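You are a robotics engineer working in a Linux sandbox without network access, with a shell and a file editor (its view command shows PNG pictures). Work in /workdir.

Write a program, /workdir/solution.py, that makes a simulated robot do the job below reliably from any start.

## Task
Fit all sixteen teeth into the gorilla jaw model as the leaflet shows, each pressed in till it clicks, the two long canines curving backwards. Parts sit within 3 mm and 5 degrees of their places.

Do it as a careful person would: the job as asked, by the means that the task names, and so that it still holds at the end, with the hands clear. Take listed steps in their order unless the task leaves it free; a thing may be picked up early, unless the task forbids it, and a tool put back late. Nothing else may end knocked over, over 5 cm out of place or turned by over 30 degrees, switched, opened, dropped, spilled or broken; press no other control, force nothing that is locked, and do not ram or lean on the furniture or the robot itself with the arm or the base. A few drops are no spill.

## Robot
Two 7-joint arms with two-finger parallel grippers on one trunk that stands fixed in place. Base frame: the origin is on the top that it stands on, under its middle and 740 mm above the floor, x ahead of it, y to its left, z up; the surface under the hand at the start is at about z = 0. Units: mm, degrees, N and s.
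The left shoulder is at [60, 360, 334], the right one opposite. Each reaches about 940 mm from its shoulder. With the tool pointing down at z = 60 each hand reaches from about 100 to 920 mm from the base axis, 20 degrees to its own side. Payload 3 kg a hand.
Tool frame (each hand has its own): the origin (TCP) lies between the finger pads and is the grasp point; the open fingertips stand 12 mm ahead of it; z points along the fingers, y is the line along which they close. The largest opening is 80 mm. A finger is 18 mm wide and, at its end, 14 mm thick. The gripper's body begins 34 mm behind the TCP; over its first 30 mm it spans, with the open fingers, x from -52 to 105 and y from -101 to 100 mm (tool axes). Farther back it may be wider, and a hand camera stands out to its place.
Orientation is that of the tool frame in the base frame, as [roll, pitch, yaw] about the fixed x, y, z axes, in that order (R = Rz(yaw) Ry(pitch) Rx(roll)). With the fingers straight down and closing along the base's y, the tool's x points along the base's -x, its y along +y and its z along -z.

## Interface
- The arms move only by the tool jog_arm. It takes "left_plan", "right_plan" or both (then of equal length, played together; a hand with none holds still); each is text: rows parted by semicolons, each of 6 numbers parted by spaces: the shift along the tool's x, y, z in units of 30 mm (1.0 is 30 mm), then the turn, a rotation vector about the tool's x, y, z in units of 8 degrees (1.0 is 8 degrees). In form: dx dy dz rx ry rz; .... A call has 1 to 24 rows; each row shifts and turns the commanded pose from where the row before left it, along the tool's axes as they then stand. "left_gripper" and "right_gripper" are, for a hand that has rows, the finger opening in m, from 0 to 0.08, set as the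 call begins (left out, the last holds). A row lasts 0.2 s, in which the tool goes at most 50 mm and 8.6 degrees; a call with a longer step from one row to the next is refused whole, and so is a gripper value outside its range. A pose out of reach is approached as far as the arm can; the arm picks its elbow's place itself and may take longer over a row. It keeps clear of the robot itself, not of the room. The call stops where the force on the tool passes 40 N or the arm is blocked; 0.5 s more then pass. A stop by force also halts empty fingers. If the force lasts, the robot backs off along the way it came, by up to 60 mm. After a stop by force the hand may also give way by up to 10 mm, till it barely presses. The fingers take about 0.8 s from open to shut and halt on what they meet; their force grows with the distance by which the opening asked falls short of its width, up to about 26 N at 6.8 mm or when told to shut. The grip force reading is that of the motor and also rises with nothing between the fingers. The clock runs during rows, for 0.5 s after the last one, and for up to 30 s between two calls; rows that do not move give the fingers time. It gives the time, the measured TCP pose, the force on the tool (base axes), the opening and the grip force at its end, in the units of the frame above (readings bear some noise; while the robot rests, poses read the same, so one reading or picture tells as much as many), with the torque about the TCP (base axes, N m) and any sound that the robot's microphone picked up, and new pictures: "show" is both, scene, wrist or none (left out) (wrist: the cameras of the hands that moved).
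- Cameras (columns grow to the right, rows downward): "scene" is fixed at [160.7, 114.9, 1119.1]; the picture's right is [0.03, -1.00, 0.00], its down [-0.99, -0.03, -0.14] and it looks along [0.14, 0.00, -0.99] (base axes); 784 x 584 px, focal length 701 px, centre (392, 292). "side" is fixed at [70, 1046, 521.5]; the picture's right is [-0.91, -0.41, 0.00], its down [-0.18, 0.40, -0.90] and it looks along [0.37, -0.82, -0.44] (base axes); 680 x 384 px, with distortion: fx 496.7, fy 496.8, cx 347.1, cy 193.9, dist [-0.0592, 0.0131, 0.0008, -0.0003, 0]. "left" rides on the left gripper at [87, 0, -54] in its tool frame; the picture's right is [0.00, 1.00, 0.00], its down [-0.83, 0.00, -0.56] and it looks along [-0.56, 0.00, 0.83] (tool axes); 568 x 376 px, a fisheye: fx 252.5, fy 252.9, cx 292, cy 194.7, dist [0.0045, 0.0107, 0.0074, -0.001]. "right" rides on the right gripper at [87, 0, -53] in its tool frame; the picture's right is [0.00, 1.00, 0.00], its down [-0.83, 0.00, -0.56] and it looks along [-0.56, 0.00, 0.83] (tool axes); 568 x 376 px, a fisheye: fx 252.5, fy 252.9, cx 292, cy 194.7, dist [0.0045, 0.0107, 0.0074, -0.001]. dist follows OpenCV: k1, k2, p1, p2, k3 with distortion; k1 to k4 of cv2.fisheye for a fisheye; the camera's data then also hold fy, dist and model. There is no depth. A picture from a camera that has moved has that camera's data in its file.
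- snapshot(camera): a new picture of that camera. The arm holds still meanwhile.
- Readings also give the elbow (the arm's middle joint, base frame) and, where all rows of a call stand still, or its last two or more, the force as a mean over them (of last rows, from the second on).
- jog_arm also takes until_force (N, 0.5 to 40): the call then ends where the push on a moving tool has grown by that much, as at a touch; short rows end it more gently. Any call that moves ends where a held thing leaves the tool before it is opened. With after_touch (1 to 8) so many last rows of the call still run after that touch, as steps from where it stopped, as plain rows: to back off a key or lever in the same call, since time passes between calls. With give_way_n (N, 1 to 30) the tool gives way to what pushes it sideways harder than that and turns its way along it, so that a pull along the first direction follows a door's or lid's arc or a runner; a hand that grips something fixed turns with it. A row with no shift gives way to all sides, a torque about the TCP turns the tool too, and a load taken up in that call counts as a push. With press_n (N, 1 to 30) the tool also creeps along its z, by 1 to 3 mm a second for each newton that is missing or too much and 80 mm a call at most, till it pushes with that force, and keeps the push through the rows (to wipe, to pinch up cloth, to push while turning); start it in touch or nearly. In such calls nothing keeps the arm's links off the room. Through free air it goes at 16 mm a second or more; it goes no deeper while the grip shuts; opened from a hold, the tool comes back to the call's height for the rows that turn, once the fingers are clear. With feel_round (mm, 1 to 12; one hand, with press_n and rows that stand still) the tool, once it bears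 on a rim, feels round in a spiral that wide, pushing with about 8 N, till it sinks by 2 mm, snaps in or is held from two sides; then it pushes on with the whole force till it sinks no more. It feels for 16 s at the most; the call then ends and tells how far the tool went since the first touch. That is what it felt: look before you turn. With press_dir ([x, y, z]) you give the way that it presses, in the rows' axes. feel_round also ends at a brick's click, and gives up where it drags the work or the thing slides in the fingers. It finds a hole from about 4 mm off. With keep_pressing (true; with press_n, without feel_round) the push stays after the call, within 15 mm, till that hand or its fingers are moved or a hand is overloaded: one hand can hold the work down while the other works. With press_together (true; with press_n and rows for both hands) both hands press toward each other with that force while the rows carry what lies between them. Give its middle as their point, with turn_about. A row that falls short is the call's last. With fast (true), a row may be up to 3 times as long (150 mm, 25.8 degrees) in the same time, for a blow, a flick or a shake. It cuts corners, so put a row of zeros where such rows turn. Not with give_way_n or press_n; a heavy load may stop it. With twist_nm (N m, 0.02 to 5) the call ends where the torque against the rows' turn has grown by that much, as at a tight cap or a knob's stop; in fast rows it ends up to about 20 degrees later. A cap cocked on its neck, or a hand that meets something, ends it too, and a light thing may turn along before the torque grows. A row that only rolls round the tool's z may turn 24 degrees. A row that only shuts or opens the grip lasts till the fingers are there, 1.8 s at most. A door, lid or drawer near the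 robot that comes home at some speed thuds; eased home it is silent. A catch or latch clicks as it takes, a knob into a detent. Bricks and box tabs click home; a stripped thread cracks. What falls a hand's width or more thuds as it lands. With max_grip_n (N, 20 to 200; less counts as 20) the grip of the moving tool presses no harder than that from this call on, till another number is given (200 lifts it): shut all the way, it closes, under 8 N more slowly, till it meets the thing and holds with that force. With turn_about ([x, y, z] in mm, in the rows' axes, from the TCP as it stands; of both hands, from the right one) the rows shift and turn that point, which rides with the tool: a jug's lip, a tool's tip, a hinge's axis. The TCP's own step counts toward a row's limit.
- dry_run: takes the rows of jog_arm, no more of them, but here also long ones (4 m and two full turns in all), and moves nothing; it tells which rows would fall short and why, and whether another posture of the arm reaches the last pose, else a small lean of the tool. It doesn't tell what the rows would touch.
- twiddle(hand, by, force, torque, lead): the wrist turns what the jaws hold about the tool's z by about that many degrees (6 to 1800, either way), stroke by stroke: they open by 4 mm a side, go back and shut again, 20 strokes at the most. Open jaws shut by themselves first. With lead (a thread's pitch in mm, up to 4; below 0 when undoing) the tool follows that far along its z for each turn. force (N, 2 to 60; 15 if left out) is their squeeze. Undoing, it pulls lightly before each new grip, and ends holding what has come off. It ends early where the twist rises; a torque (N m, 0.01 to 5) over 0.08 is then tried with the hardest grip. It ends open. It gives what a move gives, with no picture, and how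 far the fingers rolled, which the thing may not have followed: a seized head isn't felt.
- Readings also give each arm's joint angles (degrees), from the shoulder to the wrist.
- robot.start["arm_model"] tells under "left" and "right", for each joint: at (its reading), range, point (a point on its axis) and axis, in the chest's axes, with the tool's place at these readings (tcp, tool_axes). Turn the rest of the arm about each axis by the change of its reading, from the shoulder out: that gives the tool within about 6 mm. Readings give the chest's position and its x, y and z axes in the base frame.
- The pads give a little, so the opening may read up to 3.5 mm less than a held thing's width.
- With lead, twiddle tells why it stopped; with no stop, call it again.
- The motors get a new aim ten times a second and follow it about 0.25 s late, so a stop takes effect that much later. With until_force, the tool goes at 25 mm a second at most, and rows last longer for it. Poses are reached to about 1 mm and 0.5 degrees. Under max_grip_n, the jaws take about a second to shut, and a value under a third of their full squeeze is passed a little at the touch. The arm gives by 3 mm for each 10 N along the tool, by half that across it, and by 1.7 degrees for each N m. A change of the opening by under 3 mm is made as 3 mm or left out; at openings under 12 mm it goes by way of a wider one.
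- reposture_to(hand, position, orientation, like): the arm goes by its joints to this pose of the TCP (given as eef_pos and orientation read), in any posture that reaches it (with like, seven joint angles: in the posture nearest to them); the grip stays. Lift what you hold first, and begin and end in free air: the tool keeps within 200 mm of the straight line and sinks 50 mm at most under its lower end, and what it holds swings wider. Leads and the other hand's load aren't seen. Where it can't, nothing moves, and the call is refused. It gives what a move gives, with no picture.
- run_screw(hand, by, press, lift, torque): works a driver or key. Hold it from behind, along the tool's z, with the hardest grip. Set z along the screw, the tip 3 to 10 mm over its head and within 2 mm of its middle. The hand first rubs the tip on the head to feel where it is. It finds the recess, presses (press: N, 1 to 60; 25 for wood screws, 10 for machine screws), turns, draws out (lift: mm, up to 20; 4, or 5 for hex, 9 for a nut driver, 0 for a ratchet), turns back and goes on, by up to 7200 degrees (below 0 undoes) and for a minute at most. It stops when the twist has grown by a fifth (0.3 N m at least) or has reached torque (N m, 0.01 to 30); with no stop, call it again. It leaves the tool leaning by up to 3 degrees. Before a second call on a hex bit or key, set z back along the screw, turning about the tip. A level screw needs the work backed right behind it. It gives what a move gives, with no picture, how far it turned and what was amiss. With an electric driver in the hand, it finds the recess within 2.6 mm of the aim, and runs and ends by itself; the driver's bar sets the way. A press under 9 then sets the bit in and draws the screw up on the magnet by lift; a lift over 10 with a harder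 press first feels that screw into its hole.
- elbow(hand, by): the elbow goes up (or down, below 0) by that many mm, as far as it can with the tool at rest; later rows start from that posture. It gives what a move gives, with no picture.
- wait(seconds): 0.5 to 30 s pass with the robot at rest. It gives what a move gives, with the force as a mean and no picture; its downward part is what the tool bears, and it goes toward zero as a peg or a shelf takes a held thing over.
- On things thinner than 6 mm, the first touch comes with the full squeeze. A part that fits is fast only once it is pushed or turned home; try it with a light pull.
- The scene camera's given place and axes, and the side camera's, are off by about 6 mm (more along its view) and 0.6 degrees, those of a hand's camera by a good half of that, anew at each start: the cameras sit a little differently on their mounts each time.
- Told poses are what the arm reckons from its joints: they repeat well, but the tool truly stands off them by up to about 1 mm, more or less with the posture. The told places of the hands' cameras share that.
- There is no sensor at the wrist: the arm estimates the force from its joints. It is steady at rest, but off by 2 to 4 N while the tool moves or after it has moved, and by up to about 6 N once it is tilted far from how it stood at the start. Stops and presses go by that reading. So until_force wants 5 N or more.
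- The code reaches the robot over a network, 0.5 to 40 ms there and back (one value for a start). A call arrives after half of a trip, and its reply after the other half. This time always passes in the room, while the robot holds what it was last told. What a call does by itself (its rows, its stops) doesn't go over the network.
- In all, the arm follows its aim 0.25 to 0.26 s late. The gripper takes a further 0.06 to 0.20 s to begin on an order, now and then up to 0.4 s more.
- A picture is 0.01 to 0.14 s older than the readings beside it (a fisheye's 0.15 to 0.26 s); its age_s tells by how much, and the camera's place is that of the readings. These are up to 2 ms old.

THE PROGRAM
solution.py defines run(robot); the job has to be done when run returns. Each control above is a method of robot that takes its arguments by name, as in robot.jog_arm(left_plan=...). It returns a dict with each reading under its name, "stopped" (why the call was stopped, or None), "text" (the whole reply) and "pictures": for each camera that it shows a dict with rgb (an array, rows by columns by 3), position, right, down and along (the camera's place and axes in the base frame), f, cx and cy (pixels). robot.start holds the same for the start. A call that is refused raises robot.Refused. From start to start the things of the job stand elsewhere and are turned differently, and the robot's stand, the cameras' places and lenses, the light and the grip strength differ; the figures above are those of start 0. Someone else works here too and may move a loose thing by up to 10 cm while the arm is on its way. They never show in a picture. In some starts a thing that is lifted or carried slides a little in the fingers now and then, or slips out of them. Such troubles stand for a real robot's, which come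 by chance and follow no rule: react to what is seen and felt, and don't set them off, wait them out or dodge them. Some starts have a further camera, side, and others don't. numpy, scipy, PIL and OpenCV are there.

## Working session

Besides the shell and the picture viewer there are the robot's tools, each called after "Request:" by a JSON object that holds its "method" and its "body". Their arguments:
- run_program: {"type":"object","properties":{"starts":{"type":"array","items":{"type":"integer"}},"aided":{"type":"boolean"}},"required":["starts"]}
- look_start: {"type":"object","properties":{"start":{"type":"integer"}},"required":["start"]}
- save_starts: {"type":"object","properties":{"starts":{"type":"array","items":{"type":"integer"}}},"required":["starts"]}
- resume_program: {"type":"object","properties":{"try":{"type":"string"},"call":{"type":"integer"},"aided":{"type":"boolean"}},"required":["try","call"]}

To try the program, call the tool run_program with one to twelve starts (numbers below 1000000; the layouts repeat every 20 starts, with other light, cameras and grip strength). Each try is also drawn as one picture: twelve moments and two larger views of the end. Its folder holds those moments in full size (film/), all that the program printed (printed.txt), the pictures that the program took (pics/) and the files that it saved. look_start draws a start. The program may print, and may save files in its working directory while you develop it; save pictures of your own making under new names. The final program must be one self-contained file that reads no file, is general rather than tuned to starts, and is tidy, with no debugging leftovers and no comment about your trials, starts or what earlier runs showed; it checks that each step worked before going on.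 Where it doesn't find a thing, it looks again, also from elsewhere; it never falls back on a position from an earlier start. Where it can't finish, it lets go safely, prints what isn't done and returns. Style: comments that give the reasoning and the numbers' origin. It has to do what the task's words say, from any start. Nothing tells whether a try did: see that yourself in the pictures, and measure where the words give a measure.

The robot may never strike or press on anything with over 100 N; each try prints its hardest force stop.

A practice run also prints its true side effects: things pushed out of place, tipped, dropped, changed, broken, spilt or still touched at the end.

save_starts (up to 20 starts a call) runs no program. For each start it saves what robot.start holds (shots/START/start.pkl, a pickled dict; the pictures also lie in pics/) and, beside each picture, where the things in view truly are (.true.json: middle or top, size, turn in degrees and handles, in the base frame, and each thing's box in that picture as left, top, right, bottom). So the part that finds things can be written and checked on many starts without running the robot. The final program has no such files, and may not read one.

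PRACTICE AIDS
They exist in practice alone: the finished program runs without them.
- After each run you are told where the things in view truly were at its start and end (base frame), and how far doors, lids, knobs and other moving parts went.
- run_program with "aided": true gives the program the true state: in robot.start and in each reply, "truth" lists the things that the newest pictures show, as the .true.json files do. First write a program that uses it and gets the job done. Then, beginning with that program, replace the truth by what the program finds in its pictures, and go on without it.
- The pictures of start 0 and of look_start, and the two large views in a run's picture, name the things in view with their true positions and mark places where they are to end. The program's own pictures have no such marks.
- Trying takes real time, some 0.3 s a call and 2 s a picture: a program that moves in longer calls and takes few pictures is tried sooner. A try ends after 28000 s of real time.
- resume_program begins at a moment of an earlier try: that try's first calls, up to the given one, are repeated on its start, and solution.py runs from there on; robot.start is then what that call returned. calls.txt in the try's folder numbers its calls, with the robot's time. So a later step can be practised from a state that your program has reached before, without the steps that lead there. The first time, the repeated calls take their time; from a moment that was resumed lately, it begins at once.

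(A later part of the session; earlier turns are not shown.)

```bash
cd /workdir; grep SHORT runs/021_start16/log.txt | cut -c400-2000; cat src/a_base.py src/e_arm.py
```

```text
ft_elbow: [18.9, 330.9, 657.0] right_eef_pos: [190.3, 344.0, 51.4] right_orientation: [179.9, -44.9, 157.3] right_contact_force: [1.6, -1.8, -2.5] r
"""Fit the sixteen teeth into the gorilla jaw model.

The teeth lie on their sides and have to go in root down, between neighbours
that leave room for the fingers only across the row. So each one is moved twice:

1. A leaning hand takes it by the crown, leans the other way and stands it in a
   hole of one of the two blue racks.
2. An upright hand takes it from there, carries it to its socket and presses
   till it clicks.

A tooth that a leaning hand can't get at is first laid on a free spot. Every
grip and every insertion is aimed from a fresh picture and checked afterwards;
a tooth that is lost on the way is looked for and begun anew.

Units are mm, degrees and N. A pose is a rotation matrix R and a position p.
"""
import itertools
from contextlib import suppress
from copy import copy
from dataclasses import dataclass, replace
from functools import partial

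import cv2
import numpy as np
from scipy import ndimage
from scipy.spatial import cKDTree
from scipy.spatial.transform import Rotation

# ---------------------------------------------------------------- geometry

UP = np.array([0., 0., 1.])
DOWN = np.diag([-1., 1., -1.])  # fingers down, hand camera on the robot's side


def turn(vector):
    return cv2.Rodrigues(np.radians(np.asarray(vector, float)))[0]


def turn_of(R):
    return Rotation.from_matrix(R).as_rotvec(degrees=True)


def rx(angle):
    return turn([angle, 0, 0])


def ry(angle):
    return turn([0, angle, 0])


def rz(angle):
    return turn([0, 0, angle])


def length(vector):
    return np.linalg.norm(vector, axis=-1)


def unit(vector):
    return vector / length(vector)[..., None]


def bearing(vector):
    return np.degrees(np.arctan2(vector[1], vector[0]))


def angle_between(a, b):
    return np.degrees(np.arccos(np.clip(a @ b, -1, 1)))


def grid(*axes):
    return np.stack(np.meshgrid(*axes, indexing="ij"), -1).reshape(-1, len(axes)).astype(float)


def box_skin(low, high, step):
    """Points on the top and the four sides of a box."""
    points = grid(*[np.linspace(a, b, int(np.ceil((b - a) / step)) + 1) for a, b in zip(low, high)])
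    return points[(points == high).any(1) | (points[:, :2] == low[:2]).any(1)]


class Setback(Exception):
    """A step didn't work out; the tooth in question is looked for and begun anew."""


# ---------------------------------------------------------------- arms

# The hand as boxes in the tool frame, mirrored in y: x from, x to, y from, y to,
# z from, z to, and the berth that each keeps. The sizes are the robot's stated
# ones, with the outline that its cameras show of it. The fingers' y is counted
# from the pad's face.
FINGERS = np.array([[-9, 9, 0, 14.5, -8, 12.5, 1],
                    [-10, 10, 0, 21, -16, -8, 2],
                    [-11, 11, 0, 27, -34, -16, 2]], float)
HAND = np.array([[-20, 20, -102, 102, -110, -34, 3],     # body
                 [-52, -20, -17, 17, -80, -43, 3],       # block opposite the camera
                 [77, 98, -13, 13, -82, -47, 4],         # camera, in two steps
                 [98, 111, -13, 13, -82, -60, 4],
                 [20, 91, -13, 13, -100, -65, 4],        # its stalk
                 [-22, 22, -97, 97, -152, -110, 8],      # button pad and cable
                 [-46, 46, -46, 46, -290, -110, 10]], float)  # last link
CORNERS = np.array(list(itertools.product((0, 1), (2, 3), (4, 5))))
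# Balls round the wrist, the forearm and the elbow: how far from the wrist to the elbow, how far
# to the inner side, where the forearm bends round the wrist's motor, and the radius with its berth.
LINK_SHARES = np.array([0, 0, .2, .25, .5, .75, 1])[:, None]
LINK_ASIDES = np.array([0, 88, 68, 0, 0, 0, 0])[:, None]
LINK_RADII = np.array([80, 65, 60, 85, 100, 90, 105])
WRIST = 210.   # from the TCP back to the wrist's middle
TRAVEL = 145.  # TCP height for going about: a held root then clears the rami (94) and the canines


def hand_boxes(shut, gap):
    """The hand's boxes while the fingers move between two openings."""
    return np.vstack([FINGERS + np.array([0, 0, shut, gap, 0, 0, 0]) / 2, HAND])


def underside(boxes, R):
    """How far the hand, berths included, reaches below its TCP."""
    corners = boxes[:, CORNERS]
    heights = corners[..., 0] * R[2, 0] - abs(corners[..., 1] * R[2, 1]) + corners[..., 2] * R[2, 2]
    return (boxes[:, 6] - heights.min(1)).max()


def hand_room(obstacles, boxes, R, p):
    """Least room, beyond its berths, between the hand and obstacles (rows of x, y, z, radius).

    Nothing here overhangs, so where the hand has room it can also come straight down.
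    """
    if underside(boxes, R) > p[2]:
        return -99.
    local = (obstacles[:, :3] - p) @ R
    near = (abs(local - (30, 0, -140)) - obstacles[:, 3:] < (110, 130, 180)).all(1)
    x, y, z = local[near].T[..., None]
    dx = np.maximum(np.maximum(boxes[:, 0] - x, x - boxes[:, 1]), 0)
    dy = np.maximum(np.maximum(boxes[:, 2] - abs(y), abs(y) - boxes[:, 3]), 0)
    dz = np.maximum(np.maximum(boxes[:, 4] - z, z - boxes[:, 5]), 0)
    return (np.sqrt(dx * dx + dy * dy + dz * dz) - boxes[:, 6] - obstacles[near, 3:]).min(initial=20.)


def link_room(obstacles, balls):
    """The same for the wrist, the forearm and the elbow."""
    low = (balls[..., 2] - LINK_RADII).min()
    near = obstacles[obstacles[:, 2] + obstacles[:, 3] > low - 30]
    return (length(balls[..., None, :] - near[:, :3]) - LINK_RADII[:, None] - near[:, 3]).min(initial=low)


class Arm:
    """One arm: its kinematics, from the model that the robot gives, and its moves."""

    def __init__(self, robot, name, readings):
        self.robot, self.name, self.readings = robot, name, readings
        self.side = 1 if name == "left" else -1
        model = robot.start["arm_model"][name]
        chest_R, chest_p = np.array(readings["chest axes"]).T, np.array(readings["chest position"])
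        self.zero = np.array(model["at"])
        self.low, self.high = np.array(model["range"]).T
        self.low[5] = -10  # folded further back, the hand comes near its own forearm
        self.points = np.array(model["point"]) @ chest_R.T + chest_p
        self.axes = unit(np.array(model["axis"]) @ chest_R.T)
        self.cross = np.array([np.cross(np.eye(3), axis) for axis in self.axes])
        self.tcp = chest_R @ model["tcp"] + chest_p
        self.tool = Rotation.from_matrix(chest_R @ np.array(model["tool_axes"]).T).as_matrix()
        self.shoulder = self.points[0]
        self.aim = R, p = self.pose()
        self.eye = (robot.start["pictures"][name]["position"] - p) @ R  # its camera's told place, in the tool frame
        self.mount = np.zeros(6)  # how the camera truly sits, see View
        self.mat = None           # the mat's colour in the camera's first picture; later ones may not show it
        self.load = None          # the stop at which it shut on a tooth, till it opens again
        self.clicks = 0           # how many the microphone has picked up during this arm's moves
        self.balked = []          # places of the wrist to which the robot wouldn't go

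    def read(self, name):
        return np.array(self.readings[f"{self.name}_{name}"], float)

    def pose(self):
        return Rotation.from_euler("xyz", self.read("orientation"), degrees=True).as_matrix(), self.read("eef_pos")

    def chain(self, q):
        """Tool poses, joint points and joint axes for many rows of joint angles."""
        angle = np.radians(q - self.zero)[..., None, None]
        steps = np.eye(3) + np.sin(angle) * self.cross + (1 - np.cos(angle)) * (self.cross @ self.cross)
        R, shift = np.tile(np.eye(3), (len(q), 1, 1)), np.zeros((len(q), 3))
        points, axes = np.empty((2, len(q), 7, 3))
        for i in range(7):
            points[:, i], axes[:, i] = R @ self.points[i] + shift, R @ self.axes[i]
            R = R @ steps[:, i]
            shift = points[:, i] - R @ self.points[i]
        return R @ self.tool, R @ self.tcp + shift, points, axes

    def balls(self, q):
        points, axes = self.chain(np.atleast_2d(q))[2:]
        return points[:, 4:5] + LINK_SHARES * (points[:, 3:4] - points[:, 4:5]) - self.side * LINK_ASIDES * axes[:, 5:6]

    def strain(self, q):
        """A posture's cost and its slope: joints near their ends, or the elbow swung aside."""
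        below, above = np.exp((self.low - q) / 10), np.exp((q - self.high) / 10)
        swing = np.array([0, 0, 1, 0, .3, 0, 0]) / 70 ** 2
        return (4 * (below + above) + swing * q * q).sum(-1), .4 * (above - below) + 2 * swing * q

    def postures(self, R, p):
        """Three first guesses for each tool pose: elbow up, and swung to either side."""
        q = np.repeat([[0., 0, 0, 130, 0, 50, 0], [-45, 25, 45, 130, -30, 40, 0],
                       [45, 25, -45, 130, 30, 40, 0]], len(p), 0)
        R, p = np.tile(R, (3, 1, 1)), np.tile(p, (3, 1))
        q[:, 0] -= self.side * bearing((p - WRIST * R[:, :, 2] - self.shoulder).T)  # the arms mirror each other
        rest = self.chain(q)[0].transpose(0, 2, 1) @ R
        roll = -self.side * np.degrees(np.arctan2(rest[:, 1, 0] - rest[:, 0, 1], rest[:, 0, 0] + rest[:, 1, 1]))
        middle = (self.low[6] + self.high[6]) / 2
        q[:, 6] = (roll - middle + 180) % 360 - 180 + middle
        return q

    def solve(self, R, p, near=None):
        """Joint angles and their strain (inf: out of reach) for many tool poses."""
        count = len(p)
        q = self.postures(R, p) if near is None else near
        R, p = np.tile(R, (len(q) // count, 1, 1)), np.tile(p, (len(q) // count, 1))
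        for step in range(30):
            q = np.clip(q, self.low, self.high)
            now_R, now_p, points, axes = self.chain(q)
            error = np.hstack([(p - now_p) / 300, np.cross(now_R, R, axis=1).sum(2) / 2])
            J = np.concatenate([np.cross(axes, now_p[:, None] - points) / 300, axes], 2)
            # The spare joint is spent on easing the strain, save in the last steps.
            ease = np.clip(-12 * self.strain(q)[1], -.15, .15) * (step < 26)
            need = error - (ease[:, None] @ J)[:, 0]
            weights = np.linalg.solve(J.transpose(0, 2, 1) @ J + 1e-3 * np.eye(6), need[..., None])
            change = np.degrees((J @ weights)[..., 0] + ease)
            q = q + change / np.maximum(1, abs(change).max(1, keepdims=True) / 20)
        # The robot's own moves want a few degrees to spare in each joint.
        good = (abs(error).max(1) < 2e-3) & (np.minimum(q - self.low, self.high - q).min(1) > 4)
        good &= (now_R * R).sum((1, 2)) > 2
        strain = np.where(good, self.strain(q)[0], np.inf).reshape(-1, count)
        best = strain.argmin(0)
        return q.reshape(-1, count, 7)[best, np.arange(count)], strain.min(0)

    def above(self, R, p):
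        """The TCP's place at the height of travel, where the wrist is level with the shoulders.

        The arm can't fold it nearer its own than 345 mm; wrist and hand keep clear of the other.
        """
        other = self.shoulder * (1, -1, 1)
        for shoulder, back, least in ((self.shoulder, WRIST, 345), (other, WRIST, 285), (other, 50, 250)):
            out = (p - back * R[..., 2] - shoulder) * (1, 1, 0)
            p = p + (np.maximum(least - length(out), 0) * (p[..., 2] < TRAVEL - 1))[..., None] * unit(out)
        return np.maximum(p, (-np.inf, -np.inf, TRAVEL))

    def note(self, reply, R, p):
        """Keep the readings and the commanded pose, from which the next rows start."""
        self.readings.update(reply)
        self.clicks += "snap" in str(reply.get("heard"))
        self.aim = self.pose() if reply["stopped"] else (R, p)
        return reply

    def confirm(self, reply):
        """A move through free air has to end where it was meant to."""
        (R, p), (aim_R, aim_p) = self.pose(), self.aim
        if reply["stopped"] or length(p - aim_p) > 4 or length(turn_of(R.T @ aim_R)) > 3:
            if not reply["stopped"]:
                self.balked.append(aim_p - WRIST * aim_R[:, 2])
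            self.aim = R, p
            raise Setback("the tooth slipped out" if self.load and not self.holding()
                          else f"the {self.name} arm didn't get to its aim")

    def move(self, R, p, step=30., gap=None, rest=0, **options):
        """Go straight to a pose, by step mm a row; gap sets the fingers as the move begins."""
        from_R, from_p = self.aim
        spin = turn_of(from_R.T @ R)
        count = int(max(length(p - from_p) / step, length(spin) / 6)) + 1
        rows = [np.r_[(from_R @ turn(spin * i / count)).T @ (p - from_p) / 30, spin / 8] / count
                for i in range(count)] + [np.zeros(6)] * rest
        if gap is not None:
            options[f"{self.name}_gripper"] = float(np.clip(gap, 0, 80)) / 1000
        for first in range(0, len(rows), 24):
            plan = ";".join(" ".join(f"{v:.5f}" for v in row) for row in rows[first:first + 24])
            reply = self.note(self.robot.jog_arm(**{f"{self.name}_plan": plan}, **options), R, p)
            if reply["stopped"]:
                break
        return reply

    def reach(self, R, p, **options):
        self.confirm(self.move(R, p, **options))

    def shift(self, by, **options):
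        return self.move(self.aim[0], self.aim[1] + by, **options)

    def grip(self, gap):
        self.shift(np.zeros(3), gap=gap, rest=4)  # a second of still rows, for the fingers
        return float(self.read("finger_gap"))

    def release(self, gap):
        self.grip(gap)
        self.load = None

    def holding(self):
        return self.load is not None and self.read("finger_gap") > 8  # an incisor, the thinnest, reads 14

    def look(self):
        self.readings.update(self.robot.snapshot(camera=self.name))
        (R, p), gap = self.pose(), float(self.read("finger_gap"))
        # The camera is fast to the tool, whereas its told place strays from the tool's with the posture.
        view = View(dict(self.readings["pictures"][self.name], position=p + R @ self.eye), self.mount, self.mat)
        self.mat = view.mat
        finger = hand_boxes(gap, gap)[:len(FINGERS), :6].reshape(-1, 3, 2).transpose(0, 2, 1) + [[-2, 0, -2], [2, 3, 2]]
        view.hand = [(R, p, np.vstack([finger, np.sort(finger * (1, -1, 1), 1)]))]
        if self.holding():
            view.hand.append(self.load.hold.tooth(self.load.tooth.kind, R, p).solid(1))
        return view

    def swing(self, q, pose=None):
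        """Go to joint angles, in pieces so short that the robot's own way is the straight one."""
        start = self.read("joint angles")
        count = 4 * (int((abs(q - start) / [50, 50, 60, 50, 90, 60, 170]).max()) + 1)
        way = start + np.linspace(0, 1, count + 1)[1:, None] * (q - start)
        poses = list(zip(*self.chain(way)[:2]))
        poses[-1] = pose or poses[-1]
        for last in range(3, count, 4):
            R, p = poses[last]
            angles = Rotation.from_matrix(R).as_euler("xyz", degrees=True)
            try:
                self.confirm(self.note(self.robot.reposture_to(
                    hand=self.name, position=p.tolist(), orientation=angles.tolist(), like=way[last].tolist()), R, p))
            except self.robot.Refused:  # too near the robot itself; led by rows, the arm swings its elbow aside
                for R, p in poses[last - 3:last + 1]:
                    self.reach(R, p)
```

```bash
cd /workdir; cat src/g_plan.py
```

```text
# ---------------------------------------------------------------- planning

HOVER = 50.  # a grip is aimed from a picture taken this much higher: over all loose teeth
PARK = np.array([380., 620., 330.])  # beside the racks and out of the scene camera's view


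@dataclass(eq=False)
class Hold:
    """A way to hold a tooth: the tool's pose in the tooth's frame, and the width between the pads."""
    R: np.ndarray
    p: np.ndarray
    width: float
    cost: float = 0.

    @classmethod
    def of(cls, tooth, R, p, cost):
        """The hold of a tool at this pose, once it is centred on what its pads will meet."""
        local = (tooth.shape.vertices @ tooth.R.T + tooth.p - p) @ R
        across = local[(abs(local[:, 0]) < 10) & (local[:, 2] < 12), 1]
        p = p + R[:, 1] * (across.max() + across.min()) / 2
        return cls(tooth.R.T @ R, (p - tooth.p) @ tooth.R, np.ptp(across), cost)

    def tool(self, tooth):
        return tooth.R @ self.R, tooth.R @ self.p + tooth.p

    def tooth(self, kind, R, p):
        return Tooth(kind, R @ self.R.T, p - R @ self.R.T @ self.p)


@dataclass(eq=False)
class Stop:
    """A pose to grip, let go or look from. Costs are in units of an awkward posture."""
    R: np.ndarray
    p: np.ndarray
    cost: float
    hold: Hold = None
    slack: float = 4.         # each finger opens by this much
    tooth: Tooth = None       # the tooth as it is, or is to be, at rest there
    fixture: Fixture = None
    hole: Hole = None
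    drop: float = 0.          # it is let go this much higher
    way: np.ndarray = None    # the stroke that drags it from there
    arm: Arm = None
    q: np.ndarray = None      # joint angles at the height of travel above it

    @property
    def gap(self):
        return self.hold.width + 2 * self.slack if self.hold else 80.

    def boxes(self):
        return hand_boxes(self.hold.width if self.hold else 80., self.gap)


def looking(point, distance, azimuth, slope):
    """The tool pose from which its camera, at (87, 0, -54) and turned by 34 degrees, looks at a point."""
    R = rz(azimuth) @ ry(slope - 56) @ DOWN
    return R, point - R @ (np.array([87, 0, -54]) + distance * np.array([-.56, 0, .83]))


def leaning_holds(tooth):
    """Across a lying crown, the hand leaning over from the crown's side with its camera up.

    The more it leans now, the less it has to lean the other way to stand the tooth
    up. Past 50 degrees the gripper's body meets the table.
    """
    heading = rz(bearing(tooth.R[:, 2]))
    for lean in range(20, 51, 5):
        R, p = heading @ ry(lean) @ DOWN, tooth.middle + 3 * heading[:, 0]
        p[2] = max(p[2] + 2, tooth.floor + underside(FINGERS, R) + .3)
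        yield Hold.of(tooth, R, p, 1. * (lean > 45))


def upright_holds(tooth):
    """From behind a standing crown, closing across the row that it is meant for.

    At 15 mm over the neck the fingertips stay 3 mm off the rack; a canine's tip
    also has to stay off the gripper's body. A shift along the row gives a
    neighbour room, for a finger is wider than an incisor. A lean along the row
    is for sockets so near the robot that an upright hand can't get there.
    """
    height, across = 15.5 if tooth.kind == "canine" else 15., 0 if tooth.kind == "incisor" else 90
    for yaw, shift, lean in itertools.product((across, across + 180), (0, -3, 3, -6.5, 6.5), (0, -20, 20)):
        row = tooth.R @ rz(yaw)
        R = row @ ry(lean) @ DOWN
        touch = tooth.p + row @ (shift, 0, height - 9 + abs(lean) / 8)  # 9 mm ahead of the TCP; a corner dips
        yield Hold.of(tooth, R, touch - 9 * R[:, 2], (abs(shift) + abs(lean)) / 5)


def level_holds(tooth):
    """Any grip on a lying tooth in which the pads meet it squarely enough, just to move it."""
    skin = np.vstack([tooth.skin(), tooth.shape.vertices @ tooth.R.T + tooth.p])
    widest = 31 if tooth.kind == "canine" else 45  # taken by its point, a canine spins out of the fingers
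    for yaw, lean in itertools.product(range(0, 360, 10), (0, 15, 30, 45)):  # leaning helps at the ends of the reach
        R = rz(bearing(tooth.R[:, 2]) + yaw) @ ry(lean) @ DOWN
        lowest = max(tooth.floor + underside(FINGERS, R) + .5, skin[:, 2].max() - 29)
        for shift, height in itertools.product(range(-20, 21, 4), (lowest, lowest + 6)):
            p = np.r_[tooth.middle[:2], height] + shift * unit(R[:, 0] * (1, 1, 0))
            local = (skin - p) @ R
            local = local[(abs(local[:, 0]) < 10) & (local[:, 2] < 12)]
            if len(local) < 20:
                continue
            # Both contacts have to lie well within the pads and face each other; rubber holds a slope of 0.5.
            one, other = (local[side * local[:, 1] > (side * local[:, 1]).max() - .6][:, ::2] for side in (1, -1))
            one, other = (touch[(abs(touch[:, 0]) < 7) & (touch[:, 1] < 10.5)] for touch in (one, other))
            skew = length(one[:, None] - other).min(initial=99) / np.ptp(local[:, 1])
            if skew < .5 and 9 < np.ptp(local[:, 1]) < widest:
                yield Hold.of(tooth, R, p, 5 * skew + abs(shift) / 8 + 1.5 * abs(R[:, 1] @ tooth.R[:, 2]) + lean / 40)


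def grips(tooth, holds):
    """With room for the error of a picture on either side, or with little of it where things are tight."""
    return [Stop(*hold.tool(tooth), hold.cost + cost, hold, slack, tooth)
            for hold in holds for slack, cost in ((5.5, 0), (2.5, 1.5))]


def rack_stops(seats, hold):
    """Where to let go so that the root is in a hole and the tooth drops the last few mm by itself."""
    for rack, hole, flip, cost in seats:
        seat = rack.seated(hole, flip)
        back = -hold.tool(seat)[0][:, 2]
        lean = angle_between(back, UP)
        # The root's taper lets the tooth lean too, which spares the hand as much.
        for ease in (0, 7, 14) if lean > 20 else (0,):
            tooth = seat.turned(turn(ease * unit(np.cross(back, UP) + 1e-9)), seat.p)
            R, p = hold.tool(tooth)
            drop = max(3 + ease / 4, Rack.TOP + rack.p[2] + 1 + underside(hand_boxes(0, 40)[:3], R) - p[2])
            if drop < seat.shape.depth - 6:
                # Centre the part of the root that is just inside the rim.
                by = drop * UP + (drop + 2) * tooth.R[:, 2] * (1, 1, 0)
                yield Stop(R, p + by, cost + ease / 6 + drop / 8 + max(lean - ease - 30, 0) / 10,
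                           hold, 4., seat, rack, hole, drop)


def spot_stops(spots, hold):
    return [Stop(*hold.tool(spot), cost, hold, 4., spot) for spot, cost in spots]


class Planner:
    """Picks, among the ways to make a move, the one with the most room and the easiest postures."""

    def __init__(self, world, arms):
        self.world, self.arms = world, arms
        self.chance, self.whim = np.random.default_rng(0), np.zeros(13)
        self.doubt = 0    # how many setbacks there have been in a row
        self.daring = 0.  # by how much the berths are cut
        self.parked = {}  # for each arm, the other one at rest, as obstacles
        for arm, other in zip(arms, arms[::-1]):
            p = PARK * (1, other.side, 1)
            other.rest = Stop(DOWN, p, 0., arm=other, q=other.solve(DOWN[None], p[None])[0][0])
            hand = padded(p + grid([0], [-50, 50], [70]), 70)
            # Its shoulder is a drum 260 mm long, on the second joint's axis.
            drum = padded(other.shoulder + np.outer([-70, -35, 35, 70], other.chain(other.rest.q[None])[3][0, 1]), 65)
            self.parked[arm] = np.vstack([np.c_[other.balls(other.rest.q)[0], LINK_RADII - 15], hand, drum,
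                                          post(*other.shoulder[:2], 75, 600)])

    def rethink(self):
        """After a setback chance has a say in the costs, or the same plan would fail the same way."""
        self.doubt, self.whim = self.doubt + 1, self.chance.normal(size=13)

    def reachable(self, stops, arms, without=None):
        """The cheaper stops, once for each arm that can come down on them, with the cost of that added."""
        obstacles, result = self.world.obstacles(without), []
        rooms = [hand_room(obstacles, stop.boxes(), stop.R, stop.p) for stop in stops]
        stops = sorted((replace(stop, cost=stop.cost + np.exp(-room / 3))
                        for stop, room in zip(stops, rooms) if room >= -self.daring), key=lambda stop: stop.cost)
        tall = obstacles[obstacles[:, 2] + obstacles[:, 3] > 45][::2]
        for arm in arms:
            found = []
            for first in range(0, len(stops), 250):
                if len(found) < 20:
                    found += self.postured(stops[first:first + 250], arm, np.vstack([tall, self.parked[arm]]))
            result += found
        return result

    def postured(self, stops, arm, obstacles):
        R, p = np.array([stop.R for stop in stops]), np.array([stop.p for stop in stops])
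        # The stop itself, the place from which it is looked at, and the one where travel ends.
        hover, high = p + np.clip(TRAVEL - p[:, 2:], 0, HOVER) * UP, arm.above(R, p)
        low_q, low_strain = arm.solve(R, p)
        hover_q, hover_strain = arm.solve(R, hover, low_q)
        high_q, high_strain = arm.solve(R, high, hover_q)
        strain = (low_strain + hover_strain + high_strain) / 3
        balls = np.array([arm.balls(q) for q in (low_q, hover_q, high_q)])
        for i, stop in enumerate(stops):
            room = link_room(obstacles, balls[:, i]) if strain[i] < 7 else 0
            if room > 0 and all(hand_room(obstacles, stop.boxes(), stop.R, way) > 0
                                for way in (high[i], (2 * hover[i] + high[i]) / 3)):
                whim = min(self.doubt, 4) / 2 * np.sin(self.whim @ np.r_[stop.R.ravel(), stop.p / 100, arm.side])
                shy = sum(4 * np.exp(-length(balls[:, i, 0] - place).min() / 60) for place in arm.balked)
                yield replace(stop, cost=stop.cost + strain[i] + 1.5 * np.exp(-room / 30) + whim + shy,
                              arm=arm, q=high_q[i])

    def effort(self, stop):
        """A stop's cost with that of getting there, so that a plan stays unless there is a reason."""
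        R, p = stop.arm.aim
        return stop.cost + 2 * min(length(turn_of(R.T @ stop.R)) / 20, 1) + 2 * min(length((p - stop.p)[:2]) / 40, 1)

    def best(self, stops, arms):
        return min(self.reachable(stops, arms), key=self.effort, default=None)

    def onward(self, holds, targets, arms, tooth):
        """For each hold and arm, the cost of its best target."""
        puts = self.reachable([stop for hold in holds for stop in targets(hold)], arms, tooth)
        return {(put.hold, put.arm): put.cost for put in sorted(puts, key=lambda put: -put.cost)}

    def pairs(self, tooth, holds, targets, arms):
        """The grips on a tooth from which the same arm can go on to a target, with its cost added."""
        takes = sorted(self.reachable(grips(tooth, holds(tooth)), arms, tooth), key=self.effort)
        for first in (0, 20, 40):
            batch = [take for arm in arms for take in [take for take in takes if take.arm is arm][first:first + 20]]
            onward = self.onward(dict.fromkeys(take.hold for take in batch), targets, arms, tooth)
            if found := [take for take in batch if (take.hold, take.arm) in onward]:
                break
        return [replace(take, cost=take.cost + onward[take.hold, take.arm]) for take in found]

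    def socket_stops(self, kind, hold):
        """The next socket on either side. The camera should see it, past the teeth that are in."""
        jaw, solids = self.world.jaw, self.world.solids()
        free = self.world.open_sockets(kind)
        for i, socket in enumerate(free):
            if all(np.hypot(socket.x - s.x, socket.y - s.y) > 35 for s in free[:i]):
                for flip in SHAPES[kind].flips:
                    seat = jaw.seated(socket, flip)
                    R, p = hold.tool(seat)
                    rim = jaw.place(hole_border(jaw, socket)[0]) + UP
                    hidden = blocked(p + R @ (87, 0, -54) + 42 * UP, rim, solids).mean()
                    yield Stop(R, p, 2 * hidden + i / 10, hold, 3.5, seat, jaw, socket)

    def seats(self, kind, without=None):
        """The empty rack holes from which some arm could take such a tooth to a socket, and at what cost."""
        seats = []
        for rack in self.world.racks:
            for hole in self.world.empty(rack, without):
                for flip in (0, 180) if hole.kind == kind else ():
                    if flip not in SHAPES[kind].flips[1:]:  # else it looks the same, and costs the same
                        cost = min((take.cost for take in self.deliveries(rack.seated(hole, flip))), default=np.inf)
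                    seats.append((rack, hole, flip, cost))
        return [seat for seat in seats if seat[3] < np.inf]

    def deliveries(self, tooth):
        return self.pairs(tooth, upright_holds, partial(self.socket_stops, tooth.kind), self.arms)

    def clearings(self, near, without=None):
        """The nearest places on the table with room all round for a tooth and the fingers."""
        obstacles, places = self.world.obstacles(without), grid(np.arange(200, 641, 30), np.arange(-660, 661, 30), [0])
        obstacles = obstacles[obstacles[:, 2] < 150][::3]
        room = np.array([(length(place[:2] - obstacles[:, :2]) - obstacles[:, 3]).min() for place in places])
        cost = length(places[:, :2] - near[:2]) / 150 + np.maximum(90 - room, 0) / 20
        free = (room > 45) & self.world.on_table(places, 80) & ~np.any(
            [fixture.covers(places, 30) for fixture in self.world.fixtures], 0)
        return [(places[i], cost[i]) for i in np.argsort(cost) if free[i]]

    def spots(self, tooth):
        """Ways to lay a tooth on a clearing from which it can then be stood up with ease."""
        flat, seats, spots = tooth.moved(np.eye(3), -tooth.floor * UP), self.seats(tooth.kind, tooth), []
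        options = [(replace(flat.turned(rz(heading), flat.middle), floor=0.), place, cost)
                   for place, cost in self.clearings(tooth.p, tooth)[:60:4] for heading in range(0, 360, 30)
                   if 30 < heading < 330 or length((place - tooth.middle)[:2]) > 45]  # not just as it lies
        options = [(t.moved(np.eye(3), (place - t.middle) * (1, 1, 0)), cost) for t, place, cost in options]
        onward = self.onward(list(leaning_holds(tooth)), partial(rack_stops, seats), self.arms, tooth)
        for arm in self.arms:
            cost, hold = min(((cost, hold) for (hold, by), cost in onward.items() if by is arm),
                             key=lambda pair: pair[0] + pair[1].cost, default=(0, None))
            takes = self.reachable([Stop(*hold.tool(t), cost + more, hold, 12., t) for t, more in options]
                                   if hold else [], [arm], tooth)
            spots += [(take.tooth, take.cost) for take in sorted(takes, key=lambda take: take.cost)[:8]]
        return spots + [(spot, cost + 12) for spot, cost in options[::7]]  # else anywhere, to plan on from there

    def escapes(self, tooth):
        """The strokes of 40 mm along which a tooth is free to slide, with a cost for the best that lies that way."""
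        obstacles, skin = self.world.obstacles(tooth), tooth.skin()
        tree, found = cKDTree(obstacles[:, :3]), []

        def room(way):
            apart, nearest = tree.query(skin + way)
            return (apart - obstacles[nearest, 3]).min()

        def cramp(way):
            """From how few sides an upright hand could take it there; none can within 330 mm of its shoulder."""
            p = np.r_[(tooth.middle + way)[:2], tooth.floor + 15]
            tight = np.mean([hand_room(obstacles, hand_boxes(20, 50), rz(yaw) @ DOWN, p) < 0 for yaw in range(0, 360, 30)])
            return 6 * tight + sum(max(330 - length((p - arm.shoulder)[:2]), 0) for arm in self.arms) / 30

        least = min(room(0 * UP), 2) - 1
        for way in [rz(heading) @ (40, 0, 0) for heading in range(0, 360, 15)]:
            free = list(itertools.takewhile(lambda share: room(share * way) > least and self.world.on_table(
                tooth.middle + share * way, 20), np.arange(.25, 3.1, .25)))
            if free[3:]:
                found.append((way, min(cramp(share * way) + share for share in free[3::4])))
        return found

    def drags(self, tooth):
        """Where to set the shut fingers on a tooth that they can't get round, and which way to draw it."""
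        obstacles, skin, escapes = self.world.obstacles(tooth), tooth.skin(), self.escapes(tooth)
        top, shut, stops = skin[skin[:, 2].argmax()], hand_boxes(0, 0), []
        for yaw, lean, y in itertools.product(range(0, 360, 15), (0, 15, 30, 45), (-8, 0, 8)):
            R = rz(yaw) @ ry(lean) @ DOWN
            # The fingertips end 12 mm ahead of the TCP; leaning, they touch with their lower edge.
            p = top - R @ (-9 if lean else 0, y, 12) - UP
            if hand_room(obstacles, shut, R, p) < -self.daring:
                continue
            # Drawn across its length a tooth rolls, and falls behind: it should begin under the leading side.
            ways = sorted(((way, cost + length(np.cross(unit(way), tooth.R[:, 2])) * (3 - y * R[:, 1] @ unit(way) / 4))
                           for way, cost in escapes), key=lambda escape: escape[1])
            clear = ((way, cost) for way, cost in ways if all(
                hand_room(obstacles, shut, R, p + share * way) > -1 - self.daring for share in (.25, .5, .75, 1)))
            stops += [Stop(R, p, cost + lean / 15 + abs(y) / 8, Hold(R, p, 0.), 0., tooth, way=way)
                      for way, cost in itertools.islice(clear, 3)]
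        ends = self.reachable([replace(stop, p=stop.p + stop.way) for stop in stops], self.arms, tooth)
        ends = {(end.hold, end.arm) for end in ends}
        return [stop for stop in self.reachable(stops, self.arms, tooth) if (stop.hold, stop.arm) in ends]

    def route(self, arm, goal):
        """Joint angles to pass so that the hand stays high and clear: straight, else by a lifted detour."""
        start, boxes = arm.read("joint angles"), hand_boxes(0, 80)
        obstacles = self.world.obstacles()
        obstacles = np.vstack([obstacles[obstacles[:, 2] + obstacles[:, 3] > 45][::2], self.parked[arm]])

        def rooms(q):
            R, p = arm.chain(q)[:2]
            return np.array([(hand_room(obstacles, boxes, *pose), link_room(obstacles, balls),
                              pose[1][2] - TRAVEL + 30) for *pose, balls in zip(R, p, arm.balls(q))])

        least = np.minimum(rooms(np.array([start, goal])).min(0) - 3, (12, 5, 10))
        for size in np.r_[0, np.linspace(.3, 1.6, 120)]:
            # Leaning the shoulder back and folding the elbow draws the hand up and in.
            aside = size * (self.chance.normal(size=7) * (8, 6, 8, 8, 8, 12, 0) + (0, -14, 0, 8, 0, 0, 0))
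            way = [start, goal] if size == 0 else [start, *np.clip([start + aside, goal + aside],
                                                                   arm.low + 6, arm.high - 6), goal]
            legs = (np.linspace(a, b, int((abs(b - a) / (3, 3, 3, 3, 6, 6, 10)).max()) + 2) for a, b in zip(way, way[1:]))
            if all((rooms(leg) >= least).all() for leg in legs):
                return way[1:]
        raise Setback(f"the {arm.name} arm finds no clear way")
```

```bash
cd /workdir; cat src/h_job.py
```

```text
# ---------------------------------------------------------------- the job

TOUCH = 10.  # N; the force reading is off by up to 6 N with nothing touched


def find_held(view, guess, R, p, gap):
    """The tooth in a hand at this pose, for it may have slid or turned between the pads."""
    # In the fingers' shade a crown may look black, and its sides can't be told from the pads.
    side, view = np.array([[[-60, gap / 2 - 2, -40], [60, 60, 60]]]), copy(view)
    view.hand, view.evidence = [(R, p, side), (R @ rz(180), p, side)], view.evidence + view.shows["dark"][..., None]
    ray = unit(guess.middle - view.p)
    axes = np.c_[ray, R[:, 1], np.cross(ray, R[:, 1])]

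    def rated(start, spread):
        tooth, met = fit_tooth(view, start, spread, axes=axes, reaches=(8, 6, 4, 3, 2))
        total, mean = Sketch(view, tooth).support(view.evidence)
        slid = np.hypot(length(tooth.middle - guess.middle) / 30, length(turn_of(tooth.R @ guess.R.T)) / 60)
        return total * met * np.exp(-slid ** 2) * (mean > .2), met, tooth

    # A picture tells little of depth and pitch, so the grip is believed as long as the outline agrees with it.
    score, met, tooth = rated(guess, (.6, 1, 2, 3, 1, 2))
    if met > .75 and score > 0 and length(tooth.middle - guess.middle) < 2.5:
        return tooth
    starts = [guess.turned(turn(roll * guess.R[:, 2]), guess.p).turned(turn(pitch * R[:, 1]), guess.middle)
              .moved(np.eye(3), R @ (x, 0, z)) for x, z, pitch, roll in itertools.product(
                  range(-12, 13, 4), range(-8, 13, 4), range(-45, 46, 15), (0, -40, 40))]
    starts = [guess, tooth] + sorted(starts, key=lambda start: -Sketch(view, start).support(view.evidence)[0])[:8]
    score, met, tooth = max([(1.1 * score, met, tooth)] + [rated(start, (3, 1, 3, 3, 8, 3)) for start in starts],
                            key=lambda option: option[0])
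    if score <= 0 or met < .45:
        raise Setback(f"the {guess.kind} doesn't show in the hand")
    return tooth


class Job:
    def __init__(self, robot):
        self.robot, readings = robot, dict(robot.start)
        self.arms = [Arm(robot, name, readings) for name in ("left", "right")]
        self.world = self.planner = None
        self.lost = dict.fromkeys(ORDER, 0)  # teeth that even a search of the whole table didn't turn up
        self.hints = []  # where a tooth was last seen before it went missing

    # ------------------------------------------------------------ going about

    @staticmethod
    def rise(arm):
        R, p = arm.aim
        high = arm.above(R, p)
        if length((high - p)[:2]) > 1 and p[2] < TRAVEL - HOVER:  # straight out of its place first
            arm.reach(R, p + HOVER * UP)
        if p[2] < TRAVEL - 1:
            arm.reach(R, high)

    def travel(self, stop):
        """Up, and over to the place above a stop. The other arm waits aside."""
        for arm in sorted(self.arms, key=lambda arm: arm is stop.arm):
            goal = stop if arm is stop.arm else arm.rest
            high = arm.above(goal.R, goal.p)
            if length(arm.aim[1] - high) > 3 or length(turn_of(arm.aim[0].T @ goal.R)) > 1:
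                self.rise(arm)
                *detour, last = self.planner.route(arm, goal.q)
                for q in detour:
                    arm.swing(q)
                arm.swing(last, (goal.R, high))

    def hover(self, stop, height):
        """Come to at least this height over a stop and take a picture. Empty fingers open wide, out of the view."""
        self.travel(stop)
        gap = None if stop.arm.load else 80.
        boxes = hand_boxes(0, gap or stop.gap)
        obstacles, p = self.world.obstacles(stop.tooth), stop.p + height * UP
        while p[2] < TRAVEL and hand_room(obstacles, boxes, stop.R, p) < 5:
            p = p + 10 * UP
        stop.arm.reach(stop.R, p, gap=gap, rest=3)  # the rest is for the picture, which is up to 0.26 s old
        return stop.arm.look()

    def look_at(self, point, arms, distance=250., azimuth=0., slope=85.):
        """A picture of a point, from as near this direction as an arm can go."""
        stops = [Stop(*looking(point, distance + back, azimuth + aside, slope - flatter),
                      abs(aside) / 15 + flatter / 8 + back / 20)
                 for aside in range(-150, 181, 30) for flatter in (0, 15, 30) for back in (0, 60)]
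        stop = self.planner.best([stop for stop in stops if stop.p[2] >= TRAVEL], arms)
        if stop is None:
            raise Setback("no arm can look there")
        return self.hover(stop, 0.)

    # ------------------------------------------------------------ seeing

    def survey(self):
        """Find the fixtures in the scene picture, then everything more exactly with the hands."""
        for arm in self.arms:  # over the leaflet, which is 260 mm high, and aside
            arm.reach(arm.aim[0], np.r_[arm.aim[1][:2], 380.])
        for arm in self.arms:
            p = PARK * (1, arm.side, 1)
            arm.swing(arm.solve(DOWN[None], p[None])[0][0], (DOWN, p))
        scene = View(self.robot.snapshot(camera="scene")["pictures"]["scene"])
        jaw = Jaw(*search(scene, Jaw, (400, 0), (280, 450), range(0, 360, 3), 4)[:2], Jaw.SOCKETS)
        # Begun at the end nearer the camera's post, the incisors leave the hand room to lean away from that.
        if length(jaw.place([1, 0, 0])) < length(jaw.p):
            jaw.holes = [replace(socket, x=-socket.x) for socket in jaw.holes]
        racks = [Rack(*search(scene, Rack, (400, jaw.p[1] + arm.side * 330), (280, 260), range(0, 180, 3), 4)[:2], [])
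                 for arm in self.arms]
        leaflet = Leaflet(*search(scene, Leaflet, (580, 0), (160, 450), range(-20, 21, 2), 5)[:2], [])
        self.world = world = World(jaw, racks, leaflet)
        world.widen(scene)
        if "side" in self.robot.start["pictures"]:
            x, y, z = self.robot.start["pictures"]["side"]["position"]
            world.furniture = np.vstack([world.furniture, post(x, y, 50, z + 40)])
        self.planner = Planner(world, self.arms)
        for arm, rack in zip(self.arms, racks):
            self.survey_side(arm, rack)
        view = self.look_at(leaflet.p, self.arms, 330, slope=70)  # teeth may lie at its foot, where every mm counts
        leaflet.yaw, leaflet.p, _ = search(view, Leaflet, leaflet.p, (21, 21), leaflet.yaw + np.arange(-4, 4.1, .5), 1.5)
        world.take_in(view)

    def survey_side(self, arm, rack):
        """Look at the jaw and a rack from all round; their rims also tell how the camera sits on the hand."""
        world, jaw = self.world, self.world.jaw
        views = [self.look_at(jaw.p + 50 * UP, [arm], 230, azimuth * arm.side, slope)
                 for azimuth, slope in ((0, 70), (-70, 60), (60, 80))]
        before = jaw.p
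        jaw.yaw, jaw.p, _ = search(views[0], Jaw, jaw.p, (36, 36), jaw.yaw + np.arange(-4, 5), 1.5)
        arm.mount = adjust(views, [(jaw, jaw.holes)], world.solids, arm.mount)[0]
        if arm is self.arms[0]:  # the scene camera errs alike for all that it shows
            for fixture in (world.leaflet, *world.racks):
                fixture.p = fixture.p + (jaw.p - before) * (1, 1, 0)
        views.append(self.look_at(rack.p, [arm], 290))
        rack.yaw, rack.p, _ = search(views[-1], Rack, rack.p, (36, 36), rack.yaw + np.arange(-4, 5), 1.5)
        adjust(views[-1:], [(rack, [])], world.solids)
        rack.holes = read_holes(views[-1], rack)
        # From over its corners, for a rack hides the teeth that lie against it.
        views += [self.look_at(rack.p + (x, y * arm.side, 0), [arm], 270)
                  for x, y in ((90, -130), (-70, -130), (-70, 130), (90, 130))]
        arm.mount, met = adjust(views, [(jaw, jaw.holes), (rack, rack.holes)], world.solids, arm.mount, 3., (3, 2, 2))
        if (met[:, 1] < .6 * met[:, 0]).any():
            raise Setback("the jaw or a rack isn't where it seemed to be")
        for view in views:
            world.take_in(view)

    def refresh(self, view, fixture, point):
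        """Refit a fixture to its rims near a point. False where they don't show as they should."""
        holes = [hole for hole in self.world.empty(fixture)
                 if length(fixture.local(point)[:2] - (hole.x, hole.y)) < 90]
        before = fixture.yaw, fixture.p
        (seen, met), = adjust([view], [(fixture, holes)], self.world.solids, loose=2., reaches=(5, 4, 3, 2))[1]
        if seen < 8 or met < .55 * seen:
            fixture.yaw, fixture.p = before
        return seen < 8 or met >= .55 * seen

    def find_again(self, fixture, arms):
        """Look for a fixture that seems to have been moved, by 10 cm at the most. True if it has been."""
        view, before = self.look_at(fixture.p + fixture.TOP * UP, arms, 330), fixture.place(fixture.BLOCKS[0])
        if not self.refresh(view, fixture, fixture.p):
            fixture.yaw, fixture.p, _ = search(view, type(fixture), fixture.p, (130, 130),
                                               fixture.yaw + np.arange(-40, 41, 2), 2)
            adjust([view], [(fixture, self.world.empty(fixture))], self.world.solids)
        self.world.take_in(view)
        return length(fixture.place(fixture.BLOCKS[0]) - before).max() > 4

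    def follow(self, view, point, search_lost=True):
        """Keep up with the fixtures near a point: they are light, and a finger or somebody may have moved them."""
        lost = [fixture for fixture in self.world.fixtures
                if fixture.covers(point, 45) and not self.refresh(view, fixture, point)]
        if search_lost and any([self.find_again(fixture, self.arms) for fixture in lost]):
            raise Setback("a rack or the jaw has been moved")

    def missing(self, kind):
        """How many teeth of a kind are neither fitted nor known to be anywhere."""
        return len(self.world.open_sockets(kind)) - sum(t.kind == kind and t.trust > .3 for t in self.world.teeth)

    def seek(self, azimuth=0.):
        """Look at all that is doubtful, where a tooth was lost, and then everywhere, till none is missing."""
        world, looked = self.world, []
        everywhere = list(grid(np.linspace(260, world.edge - 150, 3), np.arange(-600, 601, 200), [0]))
        while any(self.missing(kind) > self.lost[kind] for kind in ORDER):
            doubtful = [t.middle for t in world.teeth if t.trust <= .3] + [s[:3] for s in world.strays]
            here = (self.hints or [world.jaw.p])[-1]
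            points = [(p, 200.) for p in sorted(doubtful, key=lambda p: length(p - here))] + [
                (p, 300.) for p in self.hints[::-1] + sorted(everywhere, key=lambda p: length(p - here))]
            points = [(p, d) for p, d in points if all(length((p - q)[:2]) > 30 or d < e for q, e in looked)]
            if not points:
                break
            looked.append(points[0])
            with suppress(Setback):  # a place that can't be looked at is left out
                point, distance = points[0]
                view = self.look_at(point, self.arms, distance, azimuth)
                self.follow(view, point)
                world.take_in(view)
        self.hints, self.lost = [], {kind: max(self.missing(kind), 0) for kind in ORDER}

    def inspect(self):
        """See from above that every tooth that clicked is in its socket; if not, that socket is open again."""
        world, jaw = self.world, self.world.jaw
        view = self.look_at(jaw.p + jaw.TOP * UP, self.arms, 230)
        self.follow(view, jaw.p)
        for socket in list(world.fitted):
            rows, columns, labels = Sketch(view, jaw.seated(socket)).pixels()
            if view.shows["ivory"][rows, columns][labels == LABELS.index("ivory")].mean() < .25:
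                world.fitted.remove(socket)

    # ------------------------------------------------------------ taking and bringing

    @staticmethod
    def is_over(stop):
        R, p = stop.arm.aim
        return length((stop.p - p)[:2]) < 15 and length(turn_of(stop.R.T @ R)) < 20

    def approach(self, stop, plan):
        """Bring a hand over a tooth. plan gives the possible stops for it, and is asked again after a close look."""
        world, daring = self.world, self.planner.daring + 1  # a close look makes things surer
        for look in range(4):
            tooth, view = stop.tooth, self.hover(stop, HOVER)
            self.follow(view, tooth.p, search_lost=look == 0)
            if view.plain(tooth, world.solids() + world.pale_solids()) > .6:  # else the last picture has to do
                tooth.trust = 0.
            world.take_in(view)
            same = [t for t in world.teeth
                    if t.kind == tooth.kind and length(t.middle - tooth.middle) < 14 and t.trust > .3]
            if not same:
                self.hints.append(tooth.middle)
                raise Setback(f"the {tooth.kind} isn't where it was")
            self.planner.daring = daring
            stop = min(plan(same[0]), key=self.planner.effort, default=None)
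            if stop is None:
                raise Setback(f"from close by, there is no room to take the {tooth.kind}")
            if self.is_over(stop):
                stop.arm.reach(stop.R, np.r_[stop.p[:2], stop.arm.aim[1][2]], gap=stop.gap, rest=4)
                return stop
        raise Setback(f"the plan for the {tooth.kind} doesn't settle")

    def take(self, stop):
        arm, tooth = stop.arm, stop.tooth
        arm.reach(stop.R, stop.p, until_force=TOUCH)
        width = arm.grip(0)
        self.world.teeth.remove(tooth)
        self.hints.append(tooth.middle)
        arm.load = stop
        if not min(2 * tooth.shape.half.min(), stop.hold.width) - 5 < width < stop.hold.width + 3:
            arm.release(stop.gap)
            self.world.teeth.append(replace(tooth, trust=0.))
            raise Setback(f"the fingers missed the {tooth.kind}")

    def bring(self, take, targets):
        """Carry the held tooth over the best target and aim there from a picture; gives the stop to go down to."""
        arm, kind = take.arm, take.tooth.kind
        stop = self.planner.best(list(targets(take.hold)), [arm])
        for _ in range(4):
            if stop is None:
                raise Setback(f"the {kind} can't be brought anywhere as it is held")
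            # With its tip 25 mm over the rim, the root doesn't hide the hole from the camera.
            view = self.hover(stop, 25 + SHAPES[kind].depth - stop.drop)
            if not arm.holding():
                raise Setback(f"the {kind} slipped out")
            R, p = arm.pose()
            held = find_held(view, arm.load.hold.tooth(kind, R, p), R, p, arm.read("finger_gap"))
            hold = Hold(held.R.T @ R, (p - held.p) @ held.R, take.hold.width)
            arm.load, view.hand[-1] = replace(take, hold=hold), held.solid(.5)
            if not self.refresh(view, stop.fixture, stop.tooth.p):
                self.find_again(stop.fixture, [arm])
            stop = self.planner.best(list(targets(hold)), [arm])
            if stop and self.is_over(stop):
                return stop
        raise Setback(f"the aim for the {kind} doesn't settle")

    @staticmethod
    def enter(stop, short):
        """Lower a root into its hole, to this much short of the stop.

        Where the tip meets the rim, it is tried nearer the camera and farther from it:
        that is the way in which a picture errs most. A tip finds its hole from 2.4 mm off.
        """
        arm, along = stop.arm, unit(stop.R[:, 0] * (1, 1, 0))
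        rim = stop.p[2] - stop.drop + stop.tooth.shape.depth  # the TCP's height at which the tip is level with it
        for aside in (0, 3, -3, 6, -6):
            p = stop.p + aside * along
            arm.reach(stop.R, np.r_[p[:2], max(arm.aim[1][2], rim + 5)])
            arm.move(stop.R, p + short * UP, until_force=TOUCH)
            if not arm.holding():
                break
            if arm.pose()[1][2] < rim - 5:
                return
            arm.reach(stop.R, np.r_[p[:2], max(arm.aim[1][2], rim) + 5])
        raise Setback(f"the {stop.tooth.kind}'s root didn't find the hole")

    def leave(self, stop):
        """Let go of the tooth at a stop. It is looked at again before it is next taken."""
        failures = stop.arm.load.tooth.failures
        stop.arm.release(stop.gap)
        self.world.teeth.append(replace(stop.tooth, trust=.5, failures=failures))

    def stand_up(self, take, targets):
        """From lying to standing in a rack."""
        self.take(take)
        stop = self.bring(take, targets)
        self.enter(stop, 0.)
        self.leave(stop)

    def fit(self, take, targets):
        """From standing to its socket."""
        self.take(take)
        stop = self.bring(take, targets)
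        arm, clicks = stop.arm, stop.arm.clicks
        self.enter(stop, 3.)
        # The arm is a spring of 3 mm for each 10 N, so steps of 2 mm raise the push by 7 N each.
        # A socket takes up to 25 N, and the reading may be 6 N off.
        for _ in range(14):
            if arm.clicks > clicks or arm.read("contact_force")[2] > 32 or not arm.holding():
                break
            if arm.shift(-2 * UP, step=1.)["stopped"]:
                break
        arm.move(*arm.pose())  # take the push off before the fingers let go
        if arm.clicks == clicks:
            self.leave(stop)
            raise Setback(f"the {take.tooth.kind} didn't click")
        arm.release(stop.gap)
        self.world.fitted.append(stop.hole)

    def shift(self, take, targets):
        """From a tight place to a clearing."""
        self.take(take)
        stop = self.planner.best(list(targets(take.hold)), [take.arm])
        if stop is None:
            raise Setback(f"no clearing is in reach of the {take.tooth.kind}")
        self.set_down(stop)

    def drag(self, stop):
        """Out of a corner, under the fingertips: their rubber holds it better than the mat does."""
        arm, tooth = stop.arm, stop.tooth
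        arm.move(stop.R, stop.p - 3 * UP, until_force=TOUCH)
        # The arm's own give keeps up the push, and lets the fingers sink by a few mm only if the tooth gets away.
        arm.shift(stop.way - 2 * UP, step=3.)
        arm.shift(30 * UP)
        self.world.teeth.remove(tooth)
        self.world.teeth.append(replace(tooth.moved(np.eye(3), stop.way / 2), trust=0.))  # to be looked at

    def set_down(self, stop):
        arm = stop.arm
        self.travel(stop)
        arm.reach(stop.R, stop.p + HOVER * UP)
        if not arm.holding():
            raise Setback("the tooth slipped out")
        arm.move(stop.R, stop.p, until_force=TOUCH)
        self.leave(stop)

    def let_go(self):
        """Put back what a hand still holds; or note where it fell."""
        for arm in [arm for arm in self.arms if arm.load]:
            arm.grip(0)  # a stop may have halted the empty fingers
            if arm.holding():
                self.set_down(arm.load)
            else:
                self.hints.append(arm.aim[1] * (1, 1, 0))
                arm.load = None

    # ------------------------------------------------------------ the whole

    def moves(self, kind):
        """Groups of moves that bring a tooth of this kind nearer its socket, the more direct ones first.

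        A move is a tooth, what gives the stops to begin it with, and what carries it out from one of them.
        """
        world, planner = self.world, self.planner

        def carry(tooth, finish, holds, targets):
            return tooth, lambda seen: planner.pairs(seen, holds, targets, self.arms), partial(finish, targets=targets)

        def clear(tooth):
            return carry(tooth, self.shift, level_holds, partial(spot_stops, planner.spots(tooth)))

        yield [clear(tooth) for tooth in world.teeth if tooth.floor == Jaw.TOP]  # fallen across the sockets
        teeth = [tooth for tooth in world.teeth if tooth.kind == kind]
        yield [carry(tooth, self.fit, upright_holds, partial(planner.socket_stops, kind))
               for tooth in teeth if tooth.tilt < 30]
        seats = planner.seats(kind)
        yield [carry(tooth, self.stand_up, upright_holds if tooth.tilt < 30 else leaning_holds,
                     partial(rack_stops, seats)) for tooth in teeth if tooth.tilt < 135]
        yield [(tooth, planner.drags, self.drag) for tooth in teeth if tooth.tilt >= 135]  # on its cusps: it topples
        # A tooth in a tight place is moved to a clearing; failing that, one that may be in its way.
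        others = [other for other in world.teeth if other not in teeth
                  and (other.floor or any(length(other.middle - tooth.middle) < 60 for tooth in teeth))]
        lying = [tooth for group in (teeth, others) for tooth in sorted(group, key=lambda tooth: tooth.failures)
                 if tooth.tilt >= 30 and (seats or tooth.floor)]
        for tooth in lying:
            yield [clear(tooth)]
        for tooth in lying:
            yield [(tooth, planner.drags, self.drag)]

    def advance(self, kind):
        """Make the best move for this kind. False where there is none."""
        # A tooth that keeps failing waits till all else has been tried; so does a move with hardly any berth.
        for patience, self.planner.daring in ((4, 0.), (9, 0.), (12, 2.2)):
            for group in self.moves(kind):
                options = [(stop, plan, move) for tooth, plan, move in group
                           if tooth.failures < patience for stop in plan(tooth)]
                if options:
                    stop, plan, move = min(options, key=lambda option: option[0].cost + option[0].tooth.failures)
                    stop.tooth.failures += 1
                    move(self.approach(stop, plan))
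                    self.hints, self.planner.doubt = [], 0
                    return True
        return False

    def fit_all(self, kind):
        searches = 0
        for _ in range(60):
            try:
                self.let_go()
                if not self.world.open_sockets(kind):
                    self.inspect()
                    if not self.world.open_sockets(kind):
                        return
                self.seek(120. * searches)
                if not self.advance(kind):
                    searches += 1
                    if searches == 3:
                        return
                    self.lost[kind] = 0
                    for tooth in self.world.teeth:  # nothing can be done as things seem: look afresh
                        tooth.trust *= tooth.kind != kind
            except Setback as setback:
                print(f"Beginning anew: {setback}.")
                self.planner.rethink()

    def persist(self, step):
        """Try a step up to three times."""
        for _ in range(3):
            try:
                step()
                return True
            except Setback as setback:
                print(f"Trying again: {setback}.")
        return False

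    def run(self):
        if not self.persist(self.survey):
            print("Not done: the jaw and the racks weren't found, so no tooth is fitted.")
            return
        for kind in ORDER:
            self.fit_all(kind)
        self.persist(self.let_go)
        for arm in self.arms:
            self.persist(partial(self.travel, arm.rest))
        undone = [socket.kind for socket in self.world.jaw.holes if socket not in self.world.fitted]
        print(f"Not done: {', '.join(undone)}." if undone else "All sixteen teeth have clicked home.")


def run(robot):
    Job(robot).run()
```

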